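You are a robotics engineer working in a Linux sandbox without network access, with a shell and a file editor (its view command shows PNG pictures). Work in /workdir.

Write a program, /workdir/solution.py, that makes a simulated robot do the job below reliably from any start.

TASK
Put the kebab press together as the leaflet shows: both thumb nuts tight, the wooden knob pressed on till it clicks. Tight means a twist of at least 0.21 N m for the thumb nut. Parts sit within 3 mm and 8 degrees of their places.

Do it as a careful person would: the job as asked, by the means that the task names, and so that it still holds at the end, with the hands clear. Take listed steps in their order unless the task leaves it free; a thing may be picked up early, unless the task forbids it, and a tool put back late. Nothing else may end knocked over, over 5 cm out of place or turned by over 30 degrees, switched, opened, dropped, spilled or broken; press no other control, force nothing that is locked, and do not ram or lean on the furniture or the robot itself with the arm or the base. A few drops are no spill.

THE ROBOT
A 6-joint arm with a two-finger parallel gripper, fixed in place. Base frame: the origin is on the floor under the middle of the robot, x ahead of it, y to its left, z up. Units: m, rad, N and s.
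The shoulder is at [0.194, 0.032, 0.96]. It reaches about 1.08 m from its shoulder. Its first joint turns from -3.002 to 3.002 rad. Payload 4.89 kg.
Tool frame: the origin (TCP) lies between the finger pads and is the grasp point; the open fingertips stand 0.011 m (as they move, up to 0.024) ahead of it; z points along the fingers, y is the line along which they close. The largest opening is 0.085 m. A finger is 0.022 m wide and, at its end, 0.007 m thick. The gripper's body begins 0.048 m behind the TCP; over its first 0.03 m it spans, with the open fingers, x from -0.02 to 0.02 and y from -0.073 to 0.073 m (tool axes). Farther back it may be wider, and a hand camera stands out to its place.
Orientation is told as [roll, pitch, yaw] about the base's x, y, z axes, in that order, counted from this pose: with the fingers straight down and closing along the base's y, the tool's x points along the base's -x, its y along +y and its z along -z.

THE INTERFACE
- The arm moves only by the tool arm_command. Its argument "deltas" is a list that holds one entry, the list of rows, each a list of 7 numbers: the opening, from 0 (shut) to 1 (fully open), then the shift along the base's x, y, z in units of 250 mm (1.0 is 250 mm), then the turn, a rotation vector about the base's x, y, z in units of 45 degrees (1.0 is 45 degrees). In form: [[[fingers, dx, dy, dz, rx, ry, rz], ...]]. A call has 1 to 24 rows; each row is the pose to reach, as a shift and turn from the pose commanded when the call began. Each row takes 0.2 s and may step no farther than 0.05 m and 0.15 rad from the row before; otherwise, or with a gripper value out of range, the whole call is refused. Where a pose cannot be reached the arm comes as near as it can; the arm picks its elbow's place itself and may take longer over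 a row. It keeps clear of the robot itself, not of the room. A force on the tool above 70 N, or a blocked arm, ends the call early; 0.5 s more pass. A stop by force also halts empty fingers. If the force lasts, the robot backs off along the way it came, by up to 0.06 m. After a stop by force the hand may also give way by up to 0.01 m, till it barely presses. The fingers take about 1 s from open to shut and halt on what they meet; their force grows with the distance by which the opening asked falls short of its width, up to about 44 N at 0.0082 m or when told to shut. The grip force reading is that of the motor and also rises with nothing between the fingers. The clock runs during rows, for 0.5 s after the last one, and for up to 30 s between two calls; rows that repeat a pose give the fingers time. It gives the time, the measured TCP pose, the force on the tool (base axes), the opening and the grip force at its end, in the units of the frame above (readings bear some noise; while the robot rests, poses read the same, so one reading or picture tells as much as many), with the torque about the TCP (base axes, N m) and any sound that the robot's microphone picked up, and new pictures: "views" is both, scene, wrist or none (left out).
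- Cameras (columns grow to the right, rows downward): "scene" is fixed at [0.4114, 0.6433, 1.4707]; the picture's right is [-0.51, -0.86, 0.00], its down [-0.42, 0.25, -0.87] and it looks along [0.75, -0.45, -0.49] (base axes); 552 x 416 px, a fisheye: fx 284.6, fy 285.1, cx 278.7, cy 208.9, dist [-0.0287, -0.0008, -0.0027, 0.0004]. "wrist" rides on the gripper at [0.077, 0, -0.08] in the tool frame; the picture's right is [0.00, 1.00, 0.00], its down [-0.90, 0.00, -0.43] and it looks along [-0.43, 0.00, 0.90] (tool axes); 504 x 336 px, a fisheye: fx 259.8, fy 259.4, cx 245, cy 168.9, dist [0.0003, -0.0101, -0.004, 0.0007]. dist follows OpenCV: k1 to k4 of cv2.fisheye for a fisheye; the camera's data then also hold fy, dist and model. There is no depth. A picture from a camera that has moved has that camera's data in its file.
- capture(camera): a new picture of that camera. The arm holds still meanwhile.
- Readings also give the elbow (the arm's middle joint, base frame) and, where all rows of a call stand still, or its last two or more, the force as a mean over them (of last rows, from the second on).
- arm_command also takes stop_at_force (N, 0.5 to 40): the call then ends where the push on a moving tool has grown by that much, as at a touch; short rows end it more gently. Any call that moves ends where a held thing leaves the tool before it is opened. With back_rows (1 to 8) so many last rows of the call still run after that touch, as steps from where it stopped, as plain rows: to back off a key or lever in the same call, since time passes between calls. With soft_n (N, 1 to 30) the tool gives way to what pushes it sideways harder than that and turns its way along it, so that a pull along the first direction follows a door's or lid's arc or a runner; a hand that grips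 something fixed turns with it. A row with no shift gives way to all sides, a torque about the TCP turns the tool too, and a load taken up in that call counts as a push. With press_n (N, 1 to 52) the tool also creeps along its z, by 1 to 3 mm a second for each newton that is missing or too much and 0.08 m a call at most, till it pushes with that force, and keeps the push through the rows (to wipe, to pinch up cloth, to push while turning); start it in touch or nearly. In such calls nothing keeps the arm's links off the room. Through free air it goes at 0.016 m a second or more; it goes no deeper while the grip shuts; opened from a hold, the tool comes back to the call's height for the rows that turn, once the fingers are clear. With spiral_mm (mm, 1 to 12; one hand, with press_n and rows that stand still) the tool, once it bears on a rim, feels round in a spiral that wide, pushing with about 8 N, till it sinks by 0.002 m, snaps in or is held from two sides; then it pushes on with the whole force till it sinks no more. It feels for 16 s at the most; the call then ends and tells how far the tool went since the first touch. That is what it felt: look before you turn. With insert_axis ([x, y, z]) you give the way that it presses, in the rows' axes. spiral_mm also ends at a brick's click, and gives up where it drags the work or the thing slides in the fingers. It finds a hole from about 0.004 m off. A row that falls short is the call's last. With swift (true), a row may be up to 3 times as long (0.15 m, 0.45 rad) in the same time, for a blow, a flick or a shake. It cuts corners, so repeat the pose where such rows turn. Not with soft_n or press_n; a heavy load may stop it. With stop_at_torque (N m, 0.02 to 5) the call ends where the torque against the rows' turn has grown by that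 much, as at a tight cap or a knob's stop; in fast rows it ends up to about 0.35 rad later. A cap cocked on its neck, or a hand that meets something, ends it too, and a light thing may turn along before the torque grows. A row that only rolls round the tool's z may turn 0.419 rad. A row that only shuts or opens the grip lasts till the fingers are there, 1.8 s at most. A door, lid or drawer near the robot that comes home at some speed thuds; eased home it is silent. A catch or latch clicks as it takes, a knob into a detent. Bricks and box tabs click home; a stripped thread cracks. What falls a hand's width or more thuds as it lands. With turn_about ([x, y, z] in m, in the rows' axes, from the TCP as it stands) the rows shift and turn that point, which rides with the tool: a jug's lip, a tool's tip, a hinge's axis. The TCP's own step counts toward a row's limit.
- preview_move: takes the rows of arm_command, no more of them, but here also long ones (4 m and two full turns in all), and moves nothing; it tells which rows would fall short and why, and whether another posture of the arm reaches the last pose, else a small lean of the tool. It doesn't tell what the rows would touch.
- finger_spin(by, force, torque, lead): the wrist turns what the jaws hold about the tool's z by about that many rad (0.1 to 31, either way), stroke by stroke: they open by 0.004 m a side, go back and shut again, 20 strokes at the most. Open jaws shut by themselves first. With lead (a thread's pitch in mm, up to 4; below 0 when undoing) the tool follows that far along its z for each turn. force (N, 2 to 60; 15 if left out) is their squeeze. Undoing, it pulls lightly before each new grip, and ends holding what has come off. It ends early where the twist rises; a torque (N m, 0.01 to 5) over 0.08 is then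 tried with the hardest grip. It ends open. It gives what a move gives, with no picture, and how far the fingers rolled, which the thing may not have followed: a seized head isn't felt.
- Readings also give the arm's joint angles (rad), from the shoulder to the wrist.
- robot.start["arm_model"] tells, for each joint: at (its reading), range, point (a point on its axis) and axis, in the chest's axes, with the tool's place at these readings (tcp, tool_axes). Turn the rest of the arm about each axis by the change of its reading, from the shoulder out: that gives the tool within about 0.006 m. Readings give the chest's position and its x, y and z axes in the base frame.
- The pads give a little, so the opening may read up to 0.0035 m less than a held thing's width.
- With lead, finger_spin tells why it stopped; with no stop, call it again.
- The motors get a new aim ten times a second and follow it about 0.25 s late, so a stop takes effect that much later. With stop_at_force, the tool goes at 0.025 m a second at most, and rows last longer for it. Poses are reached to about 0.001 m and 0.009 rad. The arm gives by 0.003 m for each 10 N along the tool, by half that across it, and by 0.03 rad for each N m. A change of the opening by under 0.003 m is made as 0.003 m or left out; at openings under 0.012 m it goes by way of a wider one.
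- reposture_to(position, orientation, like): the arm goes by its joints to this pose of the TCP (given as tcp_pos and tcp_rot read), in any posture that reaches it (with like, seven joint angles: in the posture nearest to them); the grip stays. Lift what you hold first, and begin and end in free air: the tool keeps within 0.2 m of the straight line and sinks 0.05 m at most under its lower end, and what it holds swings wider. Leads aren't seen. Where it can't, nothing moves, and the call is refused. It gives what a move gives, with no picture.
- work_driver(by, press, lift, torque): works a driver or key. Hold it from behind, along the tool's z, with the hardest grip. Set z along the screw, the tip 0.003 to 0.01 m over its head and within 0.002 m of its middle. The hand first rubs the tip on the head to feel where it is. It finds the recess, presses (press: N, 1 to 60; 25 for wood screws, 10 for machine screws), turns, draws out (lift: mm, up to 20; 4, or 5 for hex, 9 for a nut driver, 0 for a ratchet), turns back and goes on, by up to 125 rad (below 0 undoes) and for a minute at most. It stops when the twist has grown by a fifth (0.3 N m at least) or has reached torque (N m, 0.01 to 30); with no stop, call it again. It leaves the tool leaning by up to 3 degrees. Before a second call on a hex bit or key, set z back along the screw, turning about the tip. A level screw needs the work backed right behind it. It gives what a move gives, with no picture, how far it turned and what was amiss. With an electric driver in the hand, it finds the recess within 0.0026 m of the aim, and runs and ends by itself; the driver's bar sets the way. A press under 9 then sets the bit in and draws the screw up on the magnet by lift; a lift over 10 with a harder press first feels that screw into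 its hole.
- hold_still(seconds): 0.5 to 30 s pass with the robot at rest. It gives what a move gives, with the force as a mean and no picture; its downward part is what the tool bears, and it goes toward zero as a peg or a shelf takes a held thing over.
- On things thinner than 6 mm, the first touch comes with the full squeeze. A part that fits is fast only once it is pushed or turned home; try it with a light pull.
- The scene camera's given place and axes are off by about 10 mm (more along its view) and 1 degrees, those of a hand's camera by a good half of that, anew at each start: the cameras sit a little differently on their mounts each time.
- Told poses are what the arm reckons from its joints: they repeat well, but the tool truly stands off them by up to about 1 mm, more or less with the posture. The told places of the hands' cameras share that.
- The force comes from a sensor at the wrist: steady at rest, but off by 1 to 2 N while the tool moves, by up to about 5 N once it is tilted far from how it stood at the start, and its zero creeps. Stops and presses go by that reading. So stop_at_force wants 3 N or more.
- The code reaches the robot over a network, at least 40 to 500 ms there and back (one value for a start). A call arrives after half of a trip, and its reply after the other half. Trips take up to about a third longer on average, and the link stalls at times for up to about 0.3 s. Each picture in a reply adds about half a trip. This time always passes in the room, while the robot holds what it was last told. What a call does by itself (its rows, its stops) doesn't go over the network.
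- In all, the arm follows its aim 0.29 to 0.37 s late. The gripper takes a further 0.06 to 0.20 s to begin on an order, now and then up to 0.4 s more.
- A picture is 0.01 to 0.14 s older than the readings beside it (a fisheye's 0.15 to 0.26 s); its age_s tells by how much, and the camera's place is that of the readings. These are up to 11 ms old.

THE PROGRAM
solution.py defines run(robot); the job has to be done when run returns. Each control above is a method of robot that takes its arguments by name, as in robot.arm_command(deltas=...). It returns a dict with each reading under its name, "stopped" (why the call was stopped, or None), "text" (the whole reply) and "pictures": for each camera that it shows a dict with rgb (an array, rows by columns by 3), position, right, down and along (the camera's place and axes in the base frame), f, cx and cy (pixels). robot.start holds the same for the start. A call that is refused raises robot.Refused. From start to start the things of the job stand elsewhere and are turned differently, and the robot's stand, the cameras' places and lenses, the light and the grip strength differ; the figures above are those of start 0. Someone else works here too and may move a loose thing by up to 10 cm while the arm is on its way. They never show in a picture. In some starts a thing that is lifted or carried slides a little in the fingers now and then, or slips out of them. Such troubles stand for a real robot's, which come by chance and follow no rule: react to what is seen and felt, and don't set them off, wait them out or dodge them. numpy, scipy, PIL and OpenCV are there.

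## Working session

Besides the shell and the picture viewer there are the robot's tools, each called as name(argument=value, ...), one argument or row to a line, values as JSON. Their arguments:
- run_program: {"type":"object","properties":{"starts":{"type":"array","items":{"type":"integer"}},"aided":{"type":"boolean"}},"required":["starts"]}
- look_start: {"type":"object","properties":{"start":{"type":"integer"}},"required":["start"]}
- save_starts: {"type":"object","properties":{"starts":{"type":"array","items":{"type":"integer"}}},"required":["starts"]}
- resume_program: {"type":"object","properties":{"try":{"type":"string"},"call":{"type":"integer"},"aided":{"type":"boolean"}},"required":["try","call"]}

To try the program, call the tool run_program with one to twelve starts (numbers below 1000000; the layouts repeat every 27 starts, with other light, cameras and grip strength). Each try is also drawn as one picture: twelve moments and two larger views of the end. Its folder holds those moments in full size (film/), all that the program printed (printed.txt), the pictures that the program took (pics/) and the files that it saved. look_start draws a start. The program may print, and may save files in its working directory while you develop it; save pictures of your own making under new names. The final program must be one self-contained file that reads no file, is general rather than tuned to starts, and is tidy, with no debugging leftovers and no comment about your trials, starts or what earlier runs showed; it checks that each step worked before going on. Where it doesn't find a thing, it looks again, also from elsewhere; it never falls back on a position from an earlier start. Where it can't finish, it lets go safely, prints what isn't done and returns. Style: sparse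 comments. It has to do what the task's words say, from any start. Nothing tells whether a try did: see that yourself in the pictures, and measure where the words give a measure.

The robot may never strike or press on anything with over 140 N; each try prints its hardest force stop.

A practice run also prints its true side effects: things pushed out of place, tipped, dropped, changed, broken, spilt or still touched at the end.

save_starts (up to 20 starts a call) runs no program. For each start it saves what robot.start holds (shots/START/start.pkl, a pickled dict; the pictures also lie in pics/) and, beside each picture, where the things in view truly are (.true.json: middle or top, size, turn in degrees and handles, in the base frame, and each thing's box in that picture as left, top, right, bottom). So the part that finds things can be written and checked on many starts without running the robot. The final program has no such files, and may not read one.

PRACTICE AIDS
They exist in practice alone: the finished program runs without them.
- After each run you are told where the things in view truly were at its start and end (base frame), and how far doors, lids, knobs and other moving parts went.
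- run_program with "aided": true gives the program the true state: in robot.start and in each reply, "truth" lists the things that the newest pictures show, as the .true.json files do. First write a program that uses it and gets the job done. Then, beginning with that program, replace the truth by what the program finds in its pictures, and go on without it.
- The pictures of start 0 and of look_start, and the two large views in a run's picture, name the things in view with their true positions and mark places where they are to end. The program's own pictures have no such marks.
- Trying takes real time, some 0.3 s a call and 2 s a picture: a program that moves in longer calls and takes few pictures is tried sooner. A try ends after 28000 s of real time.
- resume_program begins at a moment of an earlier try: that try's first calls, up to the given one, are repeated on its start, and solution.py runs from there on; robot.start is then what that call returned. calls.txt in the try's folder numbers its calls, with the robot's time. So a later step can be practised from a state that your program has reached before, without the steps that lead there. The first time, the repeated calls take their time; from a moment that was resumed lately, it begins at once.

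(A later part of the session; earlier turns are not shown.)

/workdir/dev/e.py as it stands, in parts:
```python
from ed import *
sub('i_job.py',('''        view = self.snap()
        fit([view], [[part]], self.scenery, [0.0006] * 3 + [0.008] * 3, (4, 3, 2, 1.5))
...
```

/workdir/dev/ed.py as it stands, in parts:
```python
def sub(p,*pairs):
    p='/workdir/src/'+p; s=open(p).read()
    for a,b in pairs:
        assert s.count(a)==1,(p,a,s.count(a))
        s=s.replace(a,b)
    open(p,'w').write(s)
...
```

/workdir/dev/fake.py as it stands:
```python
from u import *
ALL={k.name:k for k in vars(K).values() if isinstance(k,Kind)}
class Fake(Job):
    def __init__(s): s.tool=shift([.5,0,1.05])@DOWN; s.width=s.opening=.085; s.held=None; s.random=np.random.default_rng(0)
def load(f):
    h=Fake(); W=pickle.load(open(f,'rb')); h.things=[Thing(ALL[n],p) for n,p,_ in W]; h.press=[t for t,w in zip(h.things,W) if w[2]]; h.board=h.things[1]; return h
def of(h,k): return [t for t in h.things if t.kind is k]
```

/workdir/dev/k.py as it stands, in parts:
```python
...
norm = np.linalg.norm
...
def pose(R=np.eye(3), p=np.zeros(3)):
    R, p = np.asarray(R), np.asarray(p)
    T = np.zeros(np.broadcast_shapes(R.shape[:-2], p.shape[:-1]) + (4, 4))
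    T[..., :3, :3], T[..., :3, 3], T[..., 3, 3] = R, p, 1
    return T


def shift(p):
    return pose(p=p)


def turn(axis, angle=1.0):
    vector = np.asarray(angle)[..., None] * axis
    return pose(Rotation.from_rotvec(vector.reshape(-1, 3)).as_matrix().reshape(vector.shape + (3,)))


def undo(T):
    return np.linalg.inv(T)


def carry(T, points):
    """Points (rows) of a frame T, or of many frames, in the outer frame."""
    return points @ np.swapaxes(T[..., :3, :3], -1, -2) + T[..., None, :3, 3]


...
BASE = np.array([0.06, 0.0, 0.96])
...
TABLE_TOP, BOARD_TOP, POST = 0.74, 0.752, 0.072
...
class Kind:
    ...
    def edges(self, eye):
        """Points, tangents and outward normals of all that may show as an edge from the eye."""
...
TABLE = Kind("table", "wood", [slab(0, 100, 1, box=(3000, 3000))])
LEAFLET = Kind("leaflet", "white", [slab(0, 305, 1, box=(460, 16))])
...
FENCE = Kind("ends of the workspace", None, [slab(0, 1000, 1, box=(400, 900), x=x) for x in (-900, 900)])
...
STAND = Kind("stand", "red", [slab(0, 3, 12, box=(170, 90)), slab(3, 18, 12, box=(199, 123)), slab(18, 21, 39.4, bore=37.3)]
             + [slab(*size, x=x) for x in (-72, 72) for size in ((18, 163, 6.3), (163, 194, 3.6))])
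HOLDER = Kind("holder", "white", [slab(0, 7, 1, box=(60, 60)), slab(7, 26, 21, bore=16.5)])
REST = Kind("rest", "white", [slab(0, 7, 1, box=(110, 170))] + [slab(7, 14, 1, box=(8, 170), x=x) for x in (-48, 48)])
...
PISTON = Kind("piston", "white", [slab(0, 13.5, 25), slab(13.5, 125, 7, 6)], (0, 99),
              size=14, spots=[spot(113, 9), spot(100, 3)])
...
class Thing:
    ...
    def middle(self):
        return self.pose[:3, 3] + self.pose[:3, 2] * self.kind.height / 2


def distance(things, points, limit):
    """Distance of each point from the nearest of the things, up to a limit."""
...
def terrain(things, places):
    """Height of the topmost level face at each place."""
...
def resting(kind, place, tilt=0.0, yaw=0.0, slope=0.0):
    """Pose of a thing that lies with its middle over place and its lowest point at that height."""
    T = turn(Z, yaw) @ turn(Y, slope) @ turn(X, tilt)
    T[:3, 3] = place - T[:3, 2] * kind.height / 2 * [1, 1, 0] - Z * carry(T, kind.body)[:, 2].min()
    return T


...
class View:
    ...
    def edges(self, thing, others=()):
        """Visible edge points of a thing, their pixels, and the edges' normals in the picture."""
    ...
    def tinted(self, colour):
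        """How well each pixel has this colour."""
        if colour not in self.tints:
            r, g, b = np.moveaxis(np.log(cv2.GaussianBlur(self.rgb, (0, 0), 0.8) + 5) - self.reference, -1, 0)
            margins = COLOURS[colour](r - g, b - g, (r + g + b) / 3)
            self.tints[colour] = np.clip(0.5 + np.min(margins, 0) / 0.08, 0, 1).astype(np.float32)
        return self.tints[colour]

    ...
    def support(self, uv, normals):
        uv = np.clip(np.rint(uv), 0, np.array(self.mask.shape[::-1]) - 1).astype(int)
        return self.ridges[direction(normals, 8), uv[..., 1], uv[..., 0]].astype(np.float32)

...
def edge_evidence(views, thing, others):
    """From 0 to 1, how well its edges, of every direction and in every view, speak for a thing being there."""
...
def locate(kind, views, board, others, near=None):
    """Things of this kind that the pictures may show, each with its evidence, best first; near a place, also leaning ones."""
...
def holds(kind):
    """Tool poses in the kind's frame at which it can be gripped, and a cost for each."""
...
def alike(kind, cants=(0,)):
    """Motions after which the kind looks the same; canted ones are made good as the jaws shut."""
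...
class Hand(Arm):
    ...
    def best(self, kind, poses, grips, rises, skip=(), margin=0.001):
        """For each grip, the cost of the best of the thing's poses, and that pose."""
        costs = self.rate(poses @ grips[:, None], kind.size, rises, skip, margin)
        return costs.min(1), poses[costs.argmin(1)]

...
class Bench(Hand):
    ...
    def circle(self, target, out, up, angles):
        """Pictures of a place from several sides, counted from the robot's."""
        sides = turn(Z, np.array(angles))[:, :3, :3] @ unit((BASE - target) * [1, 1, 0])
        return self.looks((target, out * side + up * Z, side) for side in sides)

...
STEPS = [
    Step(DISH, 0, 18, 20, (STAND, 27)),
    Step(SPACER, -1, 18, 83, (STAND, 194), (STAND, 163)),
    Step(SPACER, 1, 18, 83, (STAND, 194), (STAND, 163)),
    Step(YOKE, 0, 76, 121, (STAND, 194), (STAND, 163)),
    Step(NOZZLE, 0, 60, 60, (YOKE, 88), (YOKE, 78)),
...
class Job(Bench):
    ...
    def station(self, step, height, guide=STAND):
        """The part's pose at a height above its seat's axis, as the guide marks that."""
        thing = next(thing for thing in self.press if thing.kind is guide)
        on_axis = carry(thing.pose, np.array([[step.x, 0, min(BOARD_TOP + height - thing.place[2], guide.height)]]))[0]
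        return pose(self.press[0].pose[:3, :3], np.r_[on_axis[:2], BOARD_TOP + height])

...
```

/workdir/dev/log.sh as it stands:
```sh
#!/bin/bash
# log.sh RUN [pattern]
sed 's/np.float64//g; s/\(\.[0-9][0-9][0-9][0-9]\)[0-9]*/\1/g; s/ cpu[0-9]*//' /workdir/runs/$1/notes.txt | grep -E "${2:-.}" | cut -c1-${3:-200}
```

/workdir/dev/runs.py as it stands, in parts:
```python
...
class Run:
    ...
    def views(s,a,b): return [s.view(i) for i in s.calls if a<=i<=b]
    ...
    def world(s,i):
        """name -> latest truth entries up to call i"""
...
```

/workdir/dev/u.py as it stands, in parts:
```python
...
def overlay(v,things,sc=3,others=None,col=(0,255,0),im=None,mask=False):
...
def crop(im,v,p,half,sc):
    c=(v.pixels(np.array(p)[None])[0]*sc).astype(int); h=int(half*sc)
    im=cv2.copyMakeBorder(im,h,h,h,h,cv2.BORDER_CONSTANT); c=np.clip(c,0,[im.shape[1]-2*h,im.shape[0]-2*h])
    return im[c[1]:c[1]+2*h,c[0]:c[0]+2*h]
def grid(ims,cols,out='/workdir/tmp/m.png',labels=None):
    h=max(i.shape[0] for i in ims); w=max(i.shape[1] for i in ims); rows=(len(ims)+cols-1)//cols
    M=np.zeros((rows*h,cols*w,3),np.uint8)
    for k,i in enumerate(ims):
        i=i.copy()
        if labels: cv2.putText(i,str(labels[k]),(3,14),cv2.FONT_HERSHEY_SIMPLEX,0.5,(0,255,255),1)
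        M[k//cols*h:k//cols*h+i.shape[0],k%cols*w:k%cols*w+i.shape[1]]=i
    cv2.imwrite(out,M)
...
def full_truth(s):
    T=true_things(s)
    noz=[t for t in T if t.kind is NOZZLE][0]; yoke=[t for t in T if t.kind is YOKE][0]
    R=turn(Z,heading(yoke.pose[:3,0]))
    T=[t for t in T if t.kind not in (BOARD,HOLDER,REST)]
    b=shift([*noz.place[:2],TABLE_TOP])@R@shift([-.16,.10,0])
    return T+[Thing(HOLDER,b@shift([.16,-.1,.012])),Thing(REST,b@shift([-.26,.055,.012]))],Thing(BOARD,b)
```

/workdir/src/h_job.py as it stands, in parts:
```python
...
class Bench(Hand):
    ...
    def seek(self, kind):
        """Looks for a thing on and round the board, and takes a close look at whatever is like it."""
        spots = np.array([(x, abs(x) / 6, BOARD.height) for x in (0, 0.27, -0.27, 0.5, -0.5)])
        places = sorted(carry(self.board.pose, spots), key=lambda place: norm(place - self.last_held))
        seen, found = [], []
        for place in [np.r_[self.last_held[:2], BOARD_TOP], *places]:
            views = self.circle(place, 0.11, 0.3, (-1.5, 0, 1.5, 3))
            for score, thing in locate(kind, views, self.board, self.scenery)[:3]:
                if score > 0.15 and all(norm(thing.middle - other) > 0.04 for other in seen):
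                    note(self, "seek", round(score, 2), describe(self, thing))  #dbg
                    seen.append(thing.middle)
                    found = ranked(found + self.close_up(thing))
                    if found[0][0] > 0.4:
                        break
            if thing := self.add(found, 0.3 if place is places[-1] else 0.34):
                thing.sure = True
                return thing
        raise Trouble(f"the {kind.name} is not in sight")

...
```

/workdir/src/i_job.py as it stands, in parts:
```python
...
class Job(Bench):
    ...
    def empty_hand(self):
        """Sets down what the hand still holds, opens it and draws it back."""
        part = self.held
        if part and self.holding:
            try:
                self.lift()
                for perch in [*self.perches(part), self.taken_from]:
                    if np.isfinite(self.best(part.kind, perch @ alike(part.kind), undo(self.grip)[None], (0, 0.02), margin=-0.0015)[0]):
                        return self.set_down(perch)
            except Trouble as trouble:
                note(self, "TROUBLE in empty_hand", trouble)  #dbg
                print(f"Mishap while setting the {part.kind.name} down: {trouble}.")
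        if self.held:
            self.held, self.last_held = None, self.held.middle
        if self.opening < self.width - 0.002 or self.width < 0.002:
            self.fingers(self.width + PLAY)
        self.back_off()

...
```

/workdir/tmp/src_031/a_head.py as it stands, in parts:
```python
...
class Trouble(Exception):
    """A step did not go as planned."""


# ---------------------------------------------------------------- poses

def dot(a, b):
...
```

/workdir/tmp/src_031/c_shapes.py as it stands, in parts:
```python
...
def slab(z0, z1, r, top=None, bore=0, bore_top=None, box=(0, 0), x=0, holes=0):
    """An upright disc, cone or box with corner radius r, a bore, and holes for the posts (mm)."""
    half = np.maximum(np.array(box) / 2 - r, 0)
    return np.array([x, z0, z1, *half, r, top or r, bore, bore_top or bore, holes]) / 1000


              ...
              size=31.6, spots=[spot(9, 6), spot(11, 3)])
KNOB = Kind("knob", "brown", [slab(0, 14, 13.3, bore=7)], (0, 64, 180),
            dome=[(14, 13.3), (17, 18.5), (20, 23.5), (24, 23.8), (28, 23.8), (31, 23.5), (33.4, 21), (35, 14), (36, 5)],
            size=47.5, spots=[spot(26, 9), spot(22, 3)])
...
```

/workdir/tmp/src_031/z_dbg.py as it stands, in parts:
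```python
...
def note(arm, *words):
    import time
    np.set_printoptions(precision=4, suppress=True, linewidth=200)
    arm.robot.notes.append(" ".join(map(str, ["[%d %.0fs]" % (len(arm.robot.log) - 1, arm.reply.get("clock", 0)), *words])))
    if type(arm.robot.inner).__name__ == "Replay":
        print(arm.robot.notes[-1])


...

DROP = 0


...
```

```bash
cd /workdir/dev && python3 - <<'E'
from ed import *
sub('c_shapes.py',('''[slab(0, 14, 13.3, bore=7)], (0, 64, 180),
            dome=[(14, 13.3), (17, 18.5), (20, 23.5), (24, 23.8), (28, 23.8), (31, 23.5), (33.4, 21), (35, 14), (36, 5)],''',
'''[slab(0, 12, 13.6, bore=7.5)], (0, 64, 180),
            dome=[(12, 13.6), (15, 18.8), (17.6, 23.5), (22, 23.8), (26, 23.8), (30, 23.5), (33.3, 20.5), (34.6, 15), (36, 5)],'''))
sub('h_job.py',('0.3 if place is places[-1] else 0.34','0.25 if place is places[-1] else 0.34'))
sub('a_head.py',('''    """A step did not go as planned."""
''','''    """A step did not go as planned."""


MISHAPS = Trouble, ValueError, IndexError, cv2.error
'''))
sub('i_job.py',('''            except Trouble as trouble:
                note(self, "TROUBLE", trouble)  #dbg
''','''            except MISHAPS as trouble:
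                note(self, "TROUBLE", trouble, "" if isinstance(trouble, Trouble) else __import__("traceback").format_exc())  #dbg
'''),('''            except Trouble as trouble:
                note(self, "TROUBLE in empty_hand"''','''            except MISHAPS as trouble:
                note(self, "TROUBLE in empty_hand"'''),('''        except Trouble as trouble:
            print(f"The hand''','''        except MISHAPS as trouble:
            print(f"The hand'''))
sub('z_dbg.py',('DROP = 0\n','DROP = 0.35\n'))
E
python3 build.py
```

```text
built debug 1730 lines
```

run_program(
  starts=[81,83,85,87,101,93],
  aided=true,
)

```text
start 81: the program ran to its end; ended at 3315 s after 942 calls; force stops 0; side effects: press knob on the floor; picture: runs/033_start81/film.png
truly, at the start (base frame, m): press stand middle [0.753, -0.302, 0.849], turned -90.0 degrees; steel dish middle [0.611, -0.302, 0.764], turned -90.0 degrees; black spacer middle [0.634, -0.131, 0.781], turned 136.0 degrees; black spacer middle [0.585, -0.136, 0.781], turned 95.0 degrees; wide yoke middle [0.822, -0.041, 0.772], turned -90.0 degrees; brass nozzle middle [0.623, -0.462, 0.78], turned -90.0 degrees; steel barrel middle [0.717, -0.473, 0.789], turned -156.0 degrees; white piston middle [0.843, -0.559, 0.814], turned 100.0 degrees; red crossbar middle [0.727, -0.042, 0.773], turned -90.0 degrees; green collar middle [0.741, -0.169, 0.76], turned -160.0 degrees; thumb nut middle [0.877, -0.363, 0.76], turned 124.0 degrees; thumb nut middle [0.886, -0.479, 0.76], turned 50.0 degrees; wooden knob middle [0.573, -0.595, 0.77], turned 101.0 degrees; white nozzle holder middle [0.623, -0.462, 0.765], turned -90.0 degrees
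truly, at the end (base frame, m): press stand middle [0.753, -0.301, 0.849], turned -90.0 degrees; steel dish middle [0.753, -0.3, 0.782], turned -72.0 degrees; black spacer middle [0.752, -0.229, 0.799], turned 92.0 degrees; wide yoke middle [0.752, -0.302, 0.834], turned -90.0 degrees; steel barrel middle [0.752, -0.301, 0.877], turned -141.0 degrees; white piston middle [0.753, -0.301, 0.914], turned 117.0 degrees; red crossbar middle [0.753, -0.302, 0.922], turned -90.0 degrees; green collar middle [0.753, -0.301, 0.937], turned -145.0 degrees; thumb nut middle [0.753, -0.373, 0.937], turned -157.0 degrees; thumb nut middle [0.752, -0.229, 0.937], turned -155.0 degrees; wooden knob middle [0.212, -0.157, 0.024], turned 158.0 degrees; white plate rest middle [0.777, -0.041, 0.759], turned -90.0 degrees; folded red t-shirt middle [0.72, 0.476, 0.771], turned -89.0 degrees; teal t-shirt middle [1.095, 0.356, 0.768], its own corners (two of the hem, then the upper outer ends) [[1.158, 0.338, 0.742], [1.129, 0.426, 0.742], [1.099, 0.453, 0.741], [1.139, 0.274, 0.741]], the middle of its top edge [0.995, 0.377, 0.742], 20% lying open
Mishap: the yoke slipped.
Mishap: the collar slipped.
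Mishap: the knob slipped.
Mishap: the knob is not in sight.
Mishap: the knob is not in sight.
Mishap: the knob is not in sight.
Mishap: the knob is not in sight.
Mishap: the knob is not in sight.
Mishap: the knob is not in sight.
Not done: knob

start 83: the program ran to its end; ended at 4012 s after 1058 calls; force stops 0; side effects: none; picture: runs/033_start83/film.png
truly, at the start (base frame, m): press stand middle [0.728, -0.28, 0.849], turned 106.0 degrees; steel dish middle [0.532, -0.158, 0.764], turned 101.0 degrees; black spacer middle [0.628, -0.104, 0.781], turned 27.0 degrees; black spacer middle [0.735, -0.067, 0.781], turned 143.0 degrees; wide yoke middle [0.917, -0.109, 0.772], turned -136.0 degrees; brass nozzle middle [0.476, -0.259, 0.78], turned -136.0 degrees; steel barrel middle [0.63, -0.468, 0.789], turned -174.0 degrees; white piston middle [0.522, -0.524, 0.814], turned 55.0 degrees; red crossbar middle [0.85, -0.041, 0.773], turned -136.0 degrees; green collar middle [0.835, 0.15, 0.76], turned 57.0 degrees; thumb nut middle [0.398, -0.363, 0.76], turned 168.0 degrees; thumb nut middle [0.504, -0.341, 0.76], turned -126.0 degrees; wooden knob middle [0.322, -0.416, 0.77], turned 146.0 degrees; white nozzle holder middle [0.476, -0.259, 0.765], turned -136.0 degrees; blue prep board middle [0.661, -0.219, 0.746], turned -136.0 degrees
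truly, at the end (base frame, m): press stand middle [0.728, -0.28, 0.849], turned 106.0 degrees; steel dish middle [0.728, -0.28, 0.782], turned 123.0 degrees; black spacer middle [0.708, -0.212, 0.799], turned 21.0 degrees; black spacer middle [0.749, -0.35, 0.799], turned 133.0 degrees; wide yoke middle [0.728, -0.28, 0.834], turned -73.0 degrees; steel barrel middle [0.728, -0.281, 0.877], turned -157.0 degrees; white piston middle [0.514, -0.403, 0.768], turned 32.0 degrees; red crossbar middle [0.85, -0.041, 0.773], turned -136.0 degrees; green collar middle [0.835, 0.15, 0.76], turned 57.0 degrees; thumb nut middle [0.398, -0.363, 0.76], turned 168.0 degrees; thumb nut middle [0.504, -0.341, 0.76], turned -126.0 degrees; wooden knob middle [0.322, -0.416, 0.77], turned 146.0 degrees; leaflet middle [0.927, -0.443, 0.873], turned -130.0 degrees
Mishap: the piston slipped.
Mishap: the piston is not in sight.
Mishap: there is no way to grip the piston.
Mishap: there is no way to grip the piston.
Mishap: the piston is no longer there.
Mishap: the piston is no longer there.
Mishap: there is no way to grip the piston.
Not done: piston, crossbar, thumb nut, thumb nut, collar, knob

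start 85: the program ran to its end; ended at 1545 s after 442 calls; force stops 0; side effects: none; picture: runs/033_start85/film.png
truly, at the start (base frame, m): press stand middle [0.813, -0.26, 0.849], turned -151.0 degrees; steel dish middle [0.583, -0.24, 0.764], turned 114.0 degrees; black spacer middle [0.564, -0.007, 0.781], turned -62.0 degrees; black spacer middle [0.673, 0.107, 0.781], turned -17.0 degrees; wide yoke middle [0.823, 0.004, 0.772], turned -90.0 degrees; brass nozzle middle [0.619, -0.414, 0.78], turned -90.0 degrees; steel barrel middle [0.727, -0.437, 0.789], turned -113.0 degrees; white piston middle [0.861, -0.407, 0.814], turned 108.0 degrees; red crossbar middle [0.728, 0.005, 0.773], turned -90.0 degrees; green collar middle [0.562, -0.062, 0.76], turned 155.0 degrees; thumb nut middle [0.607, -0.565, 0.76], turned 7.0 degrees; thumb nut middle [0.727, -0.583, 0.76], turned 144.0 degrees; wooden knob middle [0.751, -0.669, 0.77], turned -27.0 degrees; white nozzle holder middle [0.619, -0.414, 0.765], turned -90.0 degrees
truly, at the end (base frame, m): press stand middle [0.812, -0.259, 0.849], turned -151.0 degrees; steel dish middle [0.813, -0.26, 0.782], turned 103.0 degrees; black spacer middle [0.749, -0.294, 0.799], turned -69.0 degrees; wide yoke middle [0.812, -0.259, 0.834], turned -151.0 degrees; steel barrel middle [0.811, -0.26, 0.877], turned -99.0 degrees; white piston middle [0.812, -0.26, 0.914], turned 107.0 degrees; red crossbar middle [0.811, -0.259, 0.922], turned -151.0 degrees; green collar middle [0.812, -0.259, 0.937], turned 110.0 degrees; thumb nut middle [0.876, -0.225, 0.937], turned -41.0 degrees; thumb nut middle [0.749, -0.294, 0.937], turned -58.0 degrees; wooden knob middle [0.812, -0.26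, 0.983], turned -35.0 degrees; blue prep board middle [0.721, -0.255, 0.746], turned -90.0 degrees; leaflet middle [1.088, -0.264, 0.873], turned -92.0 degrees
Mishap: the dish is no longer there.
Mishap: the spacer slipped.
Mishap: the thumb nut slipped.
Mishap: the knob slipped.

start 87: the program ran to its end; ended at 1821 s after 501 calls; force stops 0; side effects: none; picture: runs/033_start87/film.png
truly, at the start (base frame, m): press stand middle [0.708, -0.2, 0.849], turned -90.0 degrees; steel dish middle [0.549, -0.244, 0.764], turned 31.0 degrees; black spacer middle [0.578, -0.142, 0.781], turned -178.0 degrees; black spacer middle [0.506, 0.137, 0.781], turned 80.0 degrees; wide yoke middle [0.775, 0.061, 0.772], turned -90.0 degrees; brass nozzle middle [0.579, -0.361, 0.78], turned -90.0 degrees; steel barrel middle [0.83, -0.333, 0.789], turned -65.0 degrees; white piston middle [0.617, -0.507, 0.814], turned -150.0 degrees; red crossbar middle [0.68, 0.06, 0.773], turned -90.0 degrees; green collar middle [0.763, -0.063, 0.76], turned -22.0 degrees; thumb nut middle [0.825, -0.417, 0.76], turned 46.0 degrees; thumb nut middle [0.687, -0.509, 0.76], turned -44.0 degrees; wooden knob middle [0.773, -0.557, 0.77], turned -166.0 degrees
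truly, at the end (base frame, m): press stand middle [0.708, -0.2, 0.849], turned -90.0 degrees; steel dish middle [0.707, -0.2, 0.782], turned 42.0 degrees; black spacer middle [0.708, -0.272, 0.799], turned 173.0 degrees; wide yoke middle [0.707, -0.2, 0.834], turned -90.0 degrees; steel barrel middle [0.707, -0.2, 0.877], turned -65.0 degrees; white piston middle [0.707, -0.201, 0.914], turned -120.0 degrees; red crossbar middle [0.775, 0.016, 0.783], turned 44.0 degrees; green collar middle [0.774, -0.058, 0.76], turned -30.0 degrees; thumb nut middle [0.825, -0.417, 0.76], turned 46.0 degrees; thumb nut middle [0.687, -0.509, 0.76], turned -44.0 degrees; wooden knob middle [0.773, -0.557, 0.77], turned -166.0 degrees; white plate rest middle [0.731, 0.061, 0.759], turned -89.0 degrees; leaflet middle [1.028, -0.203, 0.873], turned -88.0 degrees; blue prep board middle [0.678, -0.2, 0.746], turned -90.0 degrees
Mishap: the crossbar slipped.
Mishap: the crossbar is not in sight.
Mishap: the crossbar is not in sight.
Mishap: there is no way to grip the crossbar.
Mishap: there is no way to grip the crossbar.
Mishap: there is no way to grip the crossbar.
Mishap: there is no way to grip the crossbar.
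Not done: crossbar, thumb nut, thumb nut, collar, knob

start 101: the program ran to its end; ended at 4087 s after 913 calls; force stops 0; side effects: press dish on the floor; picture: runs/033_start101/film.png
truly, at the start (base frame, m): press stand middle [0.756, 0.337, 0.849], turned 56.0 degrees; steel dish middle [0.599, 0.149, 0.764], turned -17.0 degrees; black spacer middle [0.477, 0.377, 0.781], turned -48.0 degrees; black spacer middle [0.56, 0.316, 0.781], turned -174.0 degrees; wide yoke middle [0.569, 0.525, 0.772], turned -45.0 degrees; brass nozzle middle [0.724, 0.087, 0.78], turned -45.0 degrees; steel barrel middle [0.938, 0.243, 0.789], turned 141.0 degrees; white piston middle [0.937, 0.065, 0.814], turned 166.0 degrees; red crossbar middle [0.501, 0.458, 0.773], turned -45.0 degrees; green collar middle [0.355, 0.373, 0.76], turned -127.0 degrees; thumb nut middle [0.778, 0.168, 0.76], turned 97.0 degrees; thumb nut middle [0.833, 0.01, 0.76], turned 8.0 degrees; wooden knob middle [0.994, -0.055, 0.76], turned 66.0 degrees; white nozzle holder middle [0.724, 0.087, 0.765], turned -45.0 degrees; blue prep board middle [0.682, 0.271, 0.746], turned -45.0 degrees
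truly, at the end (base frame, m): press stand middle [0.756, 0.337, 0.849], turned 56.0 degrees; steel dish middle [0.031, -0.396, 0.012], turned 129.0 degrees; black spacer middle [0.477, 0.377, 0.781], turned -48.0 degrees; black spacer middle [0.56, 0.316, 0.781], turned -174.0 degrees; wide yoke middle [0.569, 0.525, 0.772], turned -45.0 degrees; brass nozzle middle [0.724, 0.087, 0.78], turned -45.0 degrees; steel barrel middle [0.938, 0.243, 0.789], turned 141.0 degrees; white piston middle [0.937, 0.065, 0.814], turned 166.0 degrees; red crossbar middle [0.501, 0.458, 0.773], turned -45.0 degrees; green collar middle [0.355, 0.373, 0.76], turned -127.0 degrees; thumb nut middle [0.778, 0.168, 0.76], turned 97.0 degrees; thumb nut middle [0.833, 0.01, 0.76], turned 8.0 degrees; wooden knob middle [0.994, -0.055, 0.76], turned 66.0 degrees; white plate rest middle [0.537, 0.494, 0.759], turned -45.0 degrees; blue prep board middle [0.682, 0.271, 0.746], turned -45.0 degrees
Mishap: the dish slipped.
Mishap: the dish is not in sight.
Mishap: the dish is not in sight.
Mishap: the dish is not in sight.
Mishap: the dish is not in sight.
Mishap: the dish is not in sight.
Mishap: the dish is not in sight.
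Not done: dish, spacer, spacer, yoke, nozzle, barrel, piston, crossbar, thumb nut, thumb nut, collar, knob

start 93: the program ran to its end; ended at 1364 s after 408 calls; force stops 0; side effects: none; picture: runs/033_start93/film.png
truly, at the start (base frame, m): press stand middle [0.706, -0.223, 0.849], turned 28.0 degrees; steel dish middle [0.485, -0.219, 0.764], turned 9.0 degrees; black spacer middle [0.571, -0.032, 0.781], turned 29.0 degrees; black spacer middle [0.557, -0.117, 0.781], turned -171.0 degrees; wide yoke middle [0.725, 0.06, 0.772], turned -90.0 degrees; brass nozzle middle [0.525, -0.36, 0.78], turned -90.0 degrees; steel barrel middle [0.512, -0.55, 0.789], turned -118.0 degrees; white piston middle [0.717, -0.53, 0.814], turned -127.0 degrees; red crossbar middle [0.63, 0.06, 0.773], turned -90.0 degrees; green collar middle [0.467, -0.023, 0.76], turned 79.0 degrees; thumb nut middle [0.599, -0.453, 0.76], turned -28.0 degrees; thumb nut middle [0.618, -0.516, 0.76], turned 110.0 degrees; wooden knob middle [0.57, -0.702, 0.758], turned 63.0 degrees; white nozzle holder middle [0.525, -0.36, 0.765], turned -90.0 degrees; blue prep board middle [0.625, -0.2, 0.746], turned -90.0 degrees
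truly, at the end (base frame, m): press stand middle [0.706, -0.223, 0.849], turned 28.0 degrees; steel dish middle [0.705, -0.221, 0.782], turned 4.0 degrees; black spacer middle [0.77, -0.189, 0.799], turned 18.0 degrees; black spacer middle [0.643, -0.257, 0.799], turned -173.0 degrees; wide yoke middle [0.706, -0.222, 0.834], turned -152.0 degrees; steel barrel middle [0.706, -0.222, 0.877], turned -88.0 degrees; white piston middle [0.706, -0.223, 0.914], turned -113.0 degrees; red crossbar middle [0.706, -0.223, 0.922], turned -151.0 degrees; green collar middle [0.706, -0.222, 0.937], turned -9.0 degrees; thumb nut middle [0.643, -0.257, 0.937], turned 106.0 degrees; thumb nut middle [0.769, -0.189, 0.937], turned -94.0 degrees; wooden knob middle [0.706, -0.223, 0.983], turned -140.0 degrees; blue prep board middle [0.625, -0.2, 0.746], turned -90.0 degrees; leaflet middle [0.974, -0.102, 0.873], turned -101.0 degrees; white nozzle holder middle [0.525, -0.36, 0.765], turned -90.0 degrees
Mishap: the yoke slipped.
Mishap: the collar slipped.
```

```bash
cd /workdir; grep -h DROP runs/033_*/notes.txt | cut -c1-100; dev/log.sh 033_start83 "piston|TROUBLE|move over" 150 | grep -v "seek 0.1" | awk -F'[][ ]' '$2>=130' | head -70
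```

```text
[48 176s] DROP dish [0.5767 0.1068 0.9455]
[92 261s] DROP yoke [ 0.8224 -0.041   0.8751]
[300 1094s] DROP collar [ 0.7419 -0.1764  1.0203]
[369 1296s] DROP knob [ 0.6227 -0.5389  1.0218]
[156 406s] DROP piston [ 0.5635 -0.4923  1.0701]
[83 288s] DROP spacer [ 0.7451 -0.2557  1.0201]
[262 735s] DROP thumb nut [ 0.7562 -0.4309  0.9799]
[379 1373s] DROP knob [ 0.7408 -0.6599  0.8781]
[172 508s] DROP crossbar [ 0.7117 -0.1086  1.0708]
[102 276s] DROP yoke [0.7242 0.0609 0.935 ]
[303 1091s] DROP collar [ 0.5789 -0.1005  1.0012]
[148 388s] == piston [0. 0. 0.]
[150 394s] confirm 0.53 piston [ 0.5241 -0.5238  0.8145] t0 err[2.1 0.2 0.5] tt0
[154 402s] bias 0.5 [-0.1  0.2 -0.5 -2.6 -5.2  0. ] piston [ 0.524  -0.5236  0.8147] t0 err[ 1.   0.4 -0.3] tt1
[156 406s] DROP piston [ 0.5635 -0.4923  1.0701]
[158 410s] TROUBLE the piston slipped 
[183 483s] confirm 0.2 piston [ 0.7263 -0.2784  0.9675] t0 err[212.3 124.6 199.5] tt99
[183 483s] locate 0.19 piston [ 0.4792 -0.266   0.8215] t0 err[-34.8 137.   53.5] tt99
[193 545s] seek 0.31 piston [ 0.5203 -0.3999  0.769 ] t99 err[6.3 3.1 1. ] tt99
[199 570s] seek 0.21 piston [ 0.4806 -0.2642  0.8215] t0 err[-33.4 138.8  53.5] tt99
[206 594s] locate 0.24 piston [ 0.5192 -0.4001  0.769 ] t99 err[5.2 2.9 1. ] tt99
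[223 667s] locate 0.24 piston [ 0.5192 -0.4001  0.769 ] t99 err[5.2 2.9 1. ] tt99
[239 735s] locate 0.24 piston [ 0.5192 -0.4001  0.769 ] t99 err[5.2 2.9 1. ] tt99
[248 777s] seek 0.23 piston [ 0.4865 -0.238   0.776 ] t99 err[-27.5 165.    8. ] tt99
[255 802s] locate 0.24 piston [ 0.5192 -0.4001  0.769 ] t99 err[5.2 2.9 1. ] tt99
[285 931s] locate 0.24 piston [ 0.5192 -0.4001  0.769 ] t99 err[5.2 2.9 1. ] tt99
[296 977s] locate 0.24 piston [ 0.5192 -0.4001  0.769 ] t99 err[5.2 2.9 1. ] tt99
[296 977s] TROUBLE the piston is not in sight 
[318 1048s] confirm 0.13 piston [ 0.7289 -0.2823  0.9765] t0 err[214.9 120.7 208.5] tt99
[318 1048s] locate 0.19 piston [ 0.4787 -0.2659  0.8215] t0 err[-35.3 137.1  53.5] tt99
[327 1100s] seek 0.29 piston [ 0.5205 -0.4001  0.769 ] t99 err[6.5 2.9 1. ] tt99
[334 1127s] seek 0.23 piston [ 0.4804 -0.2648  0.8215] t0 err[-33.6 138.2  53.5] tt99
[350 1191s] locate 0.27 piston [ 0.5198 -0.3998  0.769 ] t99 err[5.8 3.2 1. ] tt99
[366 1253s] locate 0.27 piston [ 0.5198 -0.3998  0.769 ] t99 err[5.8 3.2 1. ] tt99
[375 1289s] seek 0.2 piston [ 0.8613 -0.1255  0.769 ] t99 err[347.3 277.5   1. ] tt99
[389 1345s] locate 0.27 piston [ 0.5198 -0.3998  0.769 ] t99 err[5.8 3.2 1. ] tt99
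[407 1413s] locate 0.27 piston [ 0.5198 -0.3998  0.769 ] t99 err[5.8 3.2 1. ] tt99
[418 1453s] seek 0.2 piston [ 0.7224 -0.2126  0.9025] t0 err[208.4 190.4 134.5] tt99
[430 1502s] locate 0.27 piston [ 0.5198 -0.3998  0.769 ] t99 err[5.8 3.2 1. ] tt99
[456 1614s] locate 0.27 piston [ 0.5198 -0.3998  0.769 ] t99 err[5.8 3.2 1. ] tt99
[456 1614s] TROUBLE there is no way to grip the piston 
[479 1708s] confirm 0.13 piston [ 0.729  -0.2821  0.9765] t0 err[215.  120.9 208.5] tt99
[479 1708s] confirm 0.25 piston [ 0.5187 -0.399   0.769 ] t99 err[4.7 4.  1. ] tt99
[479 1708s] locate 0.18 piston [ 0.4787 -0.2661  0.8215] t0 err[-35.3 136.9  53.5] tt99
[479 1708s] locate 0.25 piston [ 0.5187 -0.399   0.769 ] t99 err[4.7 4.  1. ] tt99
[486 1755s] locate 0.27 piston [ 0.5176 -0.4003  0.769 ] t99 err[3.6 2.7 1. ] tt99
[495 1783s] seek 0.31 piston [ 0.5203 -0.4001  0.769 ] t99 err[6.3 2.9 1. ] tt99
[502 1808s] seek 0.24 piston [ 0.4796 -0.2655  0.8215] t0 err[-34.4 137.5  53.5] tt99
[516 1862s] locate 0.27 piston [ 0.5195 -0.3998  0.769 ] t99 err[5.5 3.2 1. ] tt99
[532 1925s] locate 0.27 piston [ 0.5195 -0.3998  0.769 ] t99 err[5.5 3.2 1. ] tt99
[548 1989s] locate 0.27 piston [ 0.5195 -0.3998  0.769 ] t99 err[5.5 3.2 1. ] tt99
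[577 2101s] locate 0.27 piston [ 0.5195 -0.3998  0.769 ] t99 err[5.5 3.2 1. ] tt99
[594 2167s] locate 0.27 piston [ 0.5195 -0.3998  0.769 ] t99 err[5.5 3.2 1. ] tt99
[612 2239s] locate 0.27 piston [ 0.5195 -0.3998  0.769 ] t99 err[5.5 3.2 1. ] tt99
[612 2239s] TROUBLE there is no way to grip the piston 
[635 2339s] confirm 0.12 piston [ 0.729  -0.2823  0.9765] t0 err[215.  120.7 208.5] tt99
[635 2339s] confirm 0.25 piston [ 0.5185 -0.3989  0.769 ] t99 err[4.5 4.1 1. ] tt99
[635 2339s] locate 0.18 piston [ 0.4788 -0.2658  0.8215] t0 err[-35.2 137.2  53.5] tt99
[635 2339s] locate 0.25 piston [ 0.5185 -0.3989  0.769 ] t99 err[4.5 4.1 1. ] tt99
[642 2383s] locate 0.29 piston [ 0.5182 -0.3997  0.769 ] t99 err[4.2 3.3 1. ] tt99
[651 2412s] seek 0.31 piston [ 0.5206 -0.4001  0.769 ] t99 err[6.6 2.9 1. ] tt99
[658 2437s] seek 0.23 piston [ 0.4801 -0.2649  0.8215] t0 err[-33.9 138.1  53.5] tt99
[672 2489s] locate 0.27 piston [ 0.5103 -0.4063  0.769 ] t99 err[-3.7 -3.3  1. ] tt99
[688 2552s] locate 0.27 piston [ 0.5103 -0.4063  0.769 ] t99 err[-3.7 -3.3  1. ] tt99
[704 2615s] locate 0.27 piston [ 0.5103 -0.4063  0.769 ] t99 err[-3.7 -3.3  1. ] tt99
[713 2653s] seek 0.21 piston [ 0.7793 -0.5715  0.8004] t6 err[ 265.3 -168.5   32.4] tt99
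[722 2685s] seek 0.2 piston [ 0.8223 -0.54    0.757 ] t99 err[ 308.3 -137.   -11. ] tt99
[732 2725s] locate 0.27 piston [ 0.5103 -0.4063  0.769 ] t99 err[-3.7 -3.3  1. ] tt99
[755 2815s] locate 0.27 piston [ 0.5103 -0.4063  0.769 ] t99 err[-3.7 -3.3  1. ] tt99
[765 2858s] seek 0.2 piston [ 1.0546 -0.3381  0.757 ] t99 err[540.6  64.9 -11. ] tt99
[775 2895s] locate 0.27 piston [ 0.5103 -0.4063  0.769 ] t99 err[-3.7 -3.3  1. ] tt99
[775 2895s] == piston [1.25 0.6  0.  ]
[778 2909s] confirm 0.28 piston [ 0.5063 -0.4026  0.769 ] t99 err[-7.7  0.4  1. ] tt99
[778 2909s] TROUBLE the piston is no longer there 
[801 2976s] confirm 0.12 piston [ 0.7262 -0.2774  0.9175] t0 err[212.2 125.6 149.5] tt99
[801 2976s] confirm 0.21 piston [ 0.5107 -0.4057  0.769 ] t99 err[-3.3 -2.7  1. ] tt99
[801 2976s] locate 0.18 piston [ 0.9195 -0.0655  0.776 ] t99 err[405.5 337.5   8. ] tt99
[801 2976s] locate 0.21 piston [ 0.5107 -0.4057  0.769 ] t99 err[-3.3 -2.7  1. ] tt99
[808 3020s] locate 0.29 piston [ 0.5118 -0.4033  0.769 ] t99 err[-2.2 -0.3  1. ] tt99
[817 3048s] seek 0.29 piston [ 0.5108 -0.4062  0.769 ] t99 err[-3.2 -3.2  1. ] tt99
[824 3073s] seek 0.21 piston [ 0.4801 -0.2653  0.8215] t0 err[-33.9 137.7  53.5] tt99
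```

```bash
cd /workdir && dev/log.sh 033_start87 "crossbar|TROUBLE|move over" 150 | awk -F'[][ ]' '$2>=130' | head -50
```

```text
[164 486s] == crossbar [0.19 0.03 0.  ]
[166 493s] confirm 0.61 crossbar [0.6812 0.0607 0.773 ] t0 err[ 1.2  0.7 -0. ] tt0
[170 502s] bias 0.59 [ 0.1  0.1 -0.2  2.2  1.6  0.8] crossbar [0.6812 0.0607 0.7735] t180 err[1.2 0.7 0.5] tt0
[172 508s] DROP crossbar [ 0.7117 -0.1086  1.0708]
[174 513s] TROUBLE the crossbar slipped 
[201 604s] confirm 0.14 crossbar [ 0.7075 -0.1994  0.939 ] t0 err[ -67.5 -215.4  156. ] tt90
[201 604s] locate 0.13 crossbar [0.7698 0.0229 0.773 ] t0 err[ -5.2   6.9 -10. ] tt90
[260 845s] TROUBLE the crossbar is not in sight 
[285 935s] confirm 0.12 crossbar [ 0.7085 -0.1996  0.966 ] t0 err[ -66.5 -215.6  183. ] tt90
[285 935s] locate 0.13 crossbar [0.7696 0.0226 0.773 ] t0 err[ -5.4   6.6 -10. ] tt90
[323 1098s] seek 0.18 crossbar [ 1.0216 -0.3627  0.773 ] t0 err[ 246.6 -378.7  -10. ] tt90
[331 1130s] locate 0.11 crossbar [ 1.0229 -0.361   0.773 ] t0 err[ 247.9 -377.   -10. ] tt90
[340 1167s] locate 0.11 crossbar [ 1.0229 -0.361   0.773 ] t0 err[ 247.9 -377.   -10. ] tt90
[351 1204s] locate 0.11 crossbar [ 1.0229 -0.361   0.773 ] t0 err[ 247.9 -377.   -10. ] tt90
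[351 1204s] TROUBLE the crossbar is not in sight 
[376 1294s] confirm 0.12 crossbar [ 0.7073 -0.1992  0.937 ] t0 err[ -67.7 -215.2  154. ] tt90
[376 1294s] locate 0.13 crossbar [0.7699 0.023  0.773 ] t0 err[ -5.1   7.  -10. ] tt90
[395 1379s] seek 0.15 crossbar [0.7692 0.0239 0.773 ] t0 err[ -5.8   7.9 -10. ] tt90
[402 1406s] locate 0.46 crossbar [0.7753 0.0174 0.7836] t90 err[0.3 1.4 0.6] tt90
[402 1406s] TROUBLE there is no way to grip the crossbar 
[427 1504s] confirm 0.13 crossbar [ 0.7084 -0.1994  0.937 ] t0 err[ -66.6 -215.4  154. ] tt90
[427 1504s] confirm 0.36 crossbar [0.7757 0.0173 0.7836] t90 err[0.7 1.3 0.6] tt90
[434 1538s] locate 0.41 crossbar [0.7754 0.0175 0.7834] t90 err[0.4 1.5 0.4] tt90
[434 1538s] TROUBLE there is no way to grip the crossbar 
[460 1636s] confirm 0.13 crossbar [ 0.7077 -0.1993  0.937 ] t0 err[ -67.3 -215.3  154. ] tt90
[460 1636s] confirm 0.4 crossbar [0.7756 0.0172 0.7834] t90 err[0.6 1.2 0.4] tt90
[467 1673s] locate 0.44 crossbar [0.7754 0.0173 0.7834] t90 err[0.4 1.3 0.4] tt90
[467 1673s] TROUBLE there is no way to grip the crossbar 
[492 1769s] confirm 0.13 crossbar [ 0.7083 -0.199   0.95  ] t0 err[ -66.7 -215.   167. ] tt90
[492 1769s] confirm 0.34 crossbar [0.7757 0.0172 0.7834] t90 err[0.7 1.2 0.4] tt90
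[492 1769s] locate 0.13 crossbar [0.77  0.023 0.773] t0 err[ -5.   7. -10.] tt90
[492 1769s] locate 0.34 crossbar [0.7757 0.0172 0.7834] t90 err[0.7 1.2 0.4] tt90
[499 1806s] locate 0.42 crossbar [0.7754 0.0175 0.7834] t90 err[0.4 1.5 0.4] tt90
[499 1806s] TROUBLE there is no way to grip the crossbar 
```

```bash
cd /workdir/dev && export OMP_NUM_THREADS=1 OPENBLAS_NUM_THREADS=1 && cat > t37.py <<'E'
from runs import *
R=Run('033_start83')
vs=R.views(194,199)
t0=R.world(199); t0=[x for x in t0 if 'piston' in x['name']][0]; print(t0)
p=np.array([0.515,-0.403,0.769])
f=locate(PISTON,vs,R.board,[],p)
for s,t in f[:4]: print(round(s,2),round(edge_evidence(vs,t,[]),2),t.middle,np.degrees(np.arccos(t.pose[2,2])))
t=f[0][1]
ims=[]
for v in vs:
    ims.append(crop(overlay(v,[],2.5),v,p,85,2.5))
    im=overlay(v,[],2.5); P,uv,n=v.edges(t,[]); s=v.support(uv,n)
    for q,w in zip(uv,s): cv2.circle(im,tuple(np.rint((q+.5)*2.5-.5).astype(int)),2,(0,255,0) if w>.25 else (0,0,255),-1)
    ims.append(crop(im,v,p,85,2.5))
    g=cv2.resize((v.tinted('white')*255).astype(np.uint8),None,fx=2.5,fy=2.5); ims.append(crop(cv2.merge([g]*3),v,p,85,2.5))
grid(ims,3)
E
python3 t37.py
```

```text
{'name': 'white piston', 'centre': [0.514, -0.403, 0.768], 'size': [0.05, 0.05, 0.125], 'yaw': 32.0, 'tilt': 99, 'foot_top_z': [0.73, 0.807]}
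0.28 0.28 [ 0.5119 -0.4031  0.769 ] 98.99999999626876
0.16 0.18 [ 0.5387 -0.4475  0.8117] 11.00441480377345
0.16 0.18 [ 0.5378 -0.431   0.8119] 11.904962903983323
0.16 0.18 [ 0.5303 -0.4554  0.8124] 18.006106360000807
```

View /workdir/tmp/m.png

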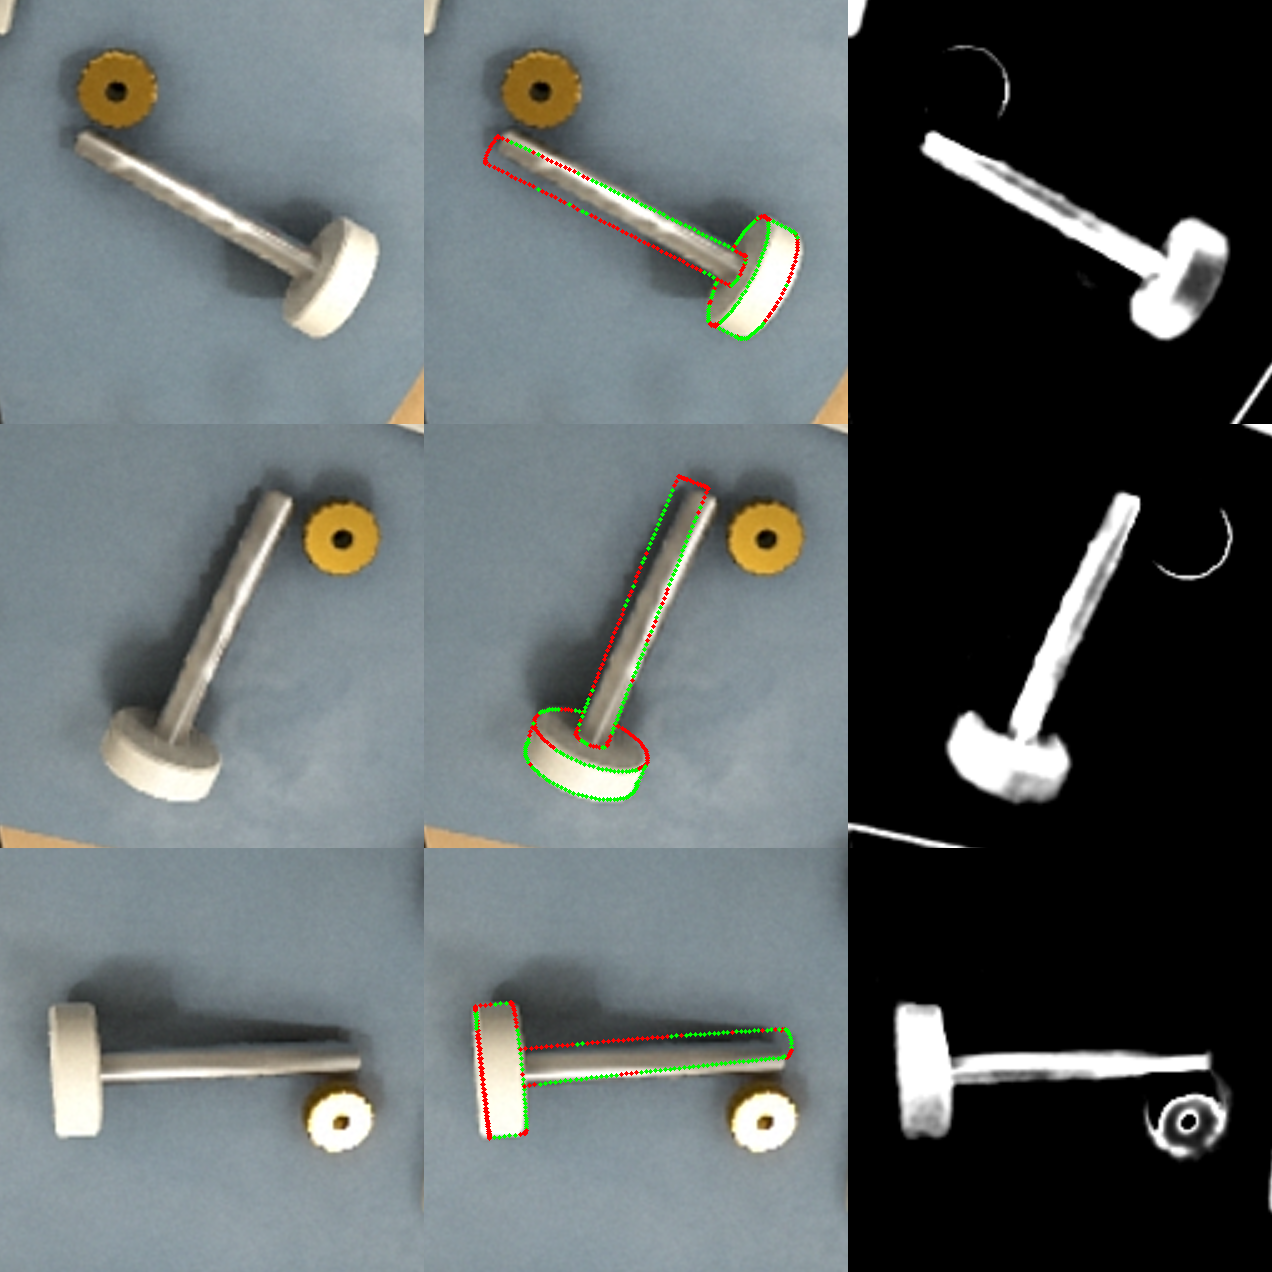

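```bash
cd /workdir/dev && export OMP_NUM_THREADS=1 OPENBLAS_NUM_THREADS=1 && cat > world.py <<'E'
"""A fake job with the true things of a start, at the moment before step n."""
from fake import *
def world(s,n):
    T,b=full_truth(s); h=Fake()
    if b.pose[:3,1]@(b.place-BASE)<0: print('flip?')
    h.board=b; stand=[t for t in T if t.kind is STAND][0]
    h.things=[Thing(TABLE,shift((TABLE_TOP-.1)*Z)),b,Thing(FENCE,b.pose),Thing(LEAFLET,b.pose@shift([-.05,.25,0])@turn(X,-.47))]+T
    h.press=[stand]
    for st in STEPS[:n]:
        p=min([t for t in h.loose if t.kind is st.kind],key=lambda t:norm(t.place-h.station(st,st.seat)[:3,3])); p.pose=h.station(st,st.seat); h.press.append(p)
    return h
def toss(h,n,rng,rests=None):
    st=STEPS[n]; p=[t for t in h.loose if t.kind is st.kind][0]; home=p.middle.copy(); others=[t for t in h.scenery if t is not p]
    while True:
        k=rng.random(); xy=(k*home+(1-k)*h.press[0].middle+rng.normal(0,.05,3))
        loc=carry(undo(h.board.pose),xy[None])[0]
        if abs(loc[1])>.16 or abs(loc[0])>.42: continue
        z=terrain([h.board]+[t for t in others if t.kind in (STAND,REST,HOLDER)],xy[None])[0]
        p.pose=resting(p.kind,np.r_[xy[:2],z],rng.choice(rests or [r for r in p.kind.rests if abs(r-.52)>.01]),rng.uniform(0,6.28))
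        if distance(others,carry(p.pose,p.kind.body)+.001*Z,.01).min()>0: return p
def grippable(h,p):
    g=holds(p.kind)[0]
    return np.isfinite(h.best(p.kind,p.pose@alike(p.kind,{-.16,-.08,0,.08,.16}),g,(0,.01),[p])[0]).any()
E
cat > t38.py <<'E'
from world import *
rng=np.random.default_rng(0)
for n in (0,1,3,4,5,6,7,8,10,11):
    bad=[];t0=time.time()
    for i in range(24):
        s=int(rng.choice([0,2,4,5,6,7,8,11,13,18,19,21,22,25])); h=world(s,n); p=toss(h,n,rng)
        if not grippable(h,p):
            near=min((distance([t],carry(p.pose,p.kind.body)+.003*Z,.1).min(),t.kind.name) for t in h.scenery if t is not p)
            bad.append((round(np.degrees(np.arccos(p.pose[2,2].clip(-1,1)))),near[1],round(near[0]*1000),round(p.middle[2],3)))
    print(STEPS[n].kind.name,len(bad),'/24',str(bad).replace('np.float64',''),round(time.time()-t0),flush=True)
E
timeout 570 python3 t38.py
```

```text
dish 0 /24 [] 7
spacer 1 /24 [(90, 'dish', 1, (0.782))] 12
yoke 1 /24 [(0, 'crossbar', 3, (0.758))] 2
nozzle 0 /24 [] 6
barrel 0 /24 [] 4
piston 0 /24 [] 4
crossbar 0 /24 [] 2
thumb nut 2 /24 [(180, 'stand', 3, (0.778)), (180, 'stand', 3, (0.778))] 4Traceback (most recent call last):
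  File "/workdir/dev/t38.py", line 6, in <module>
    s=int(rng.choice([0,2,4,5,6,7,8,11,13,18,19,21,22,25])); h=world(s,n); p=toss(h,n,rng)
                                                               ~~~~~^^^^^
  File "/workdir/dev/world.py", line 10, in world
    p=min([t for t in h.loose if t.kind is st.kind],key=lambda t:norm(t.place-h.station(st,st.seat)[:3,3])); p.pose=h.station(st,st.seat); h.press.append(p)
ValueError: min() iterable argument is empty
```

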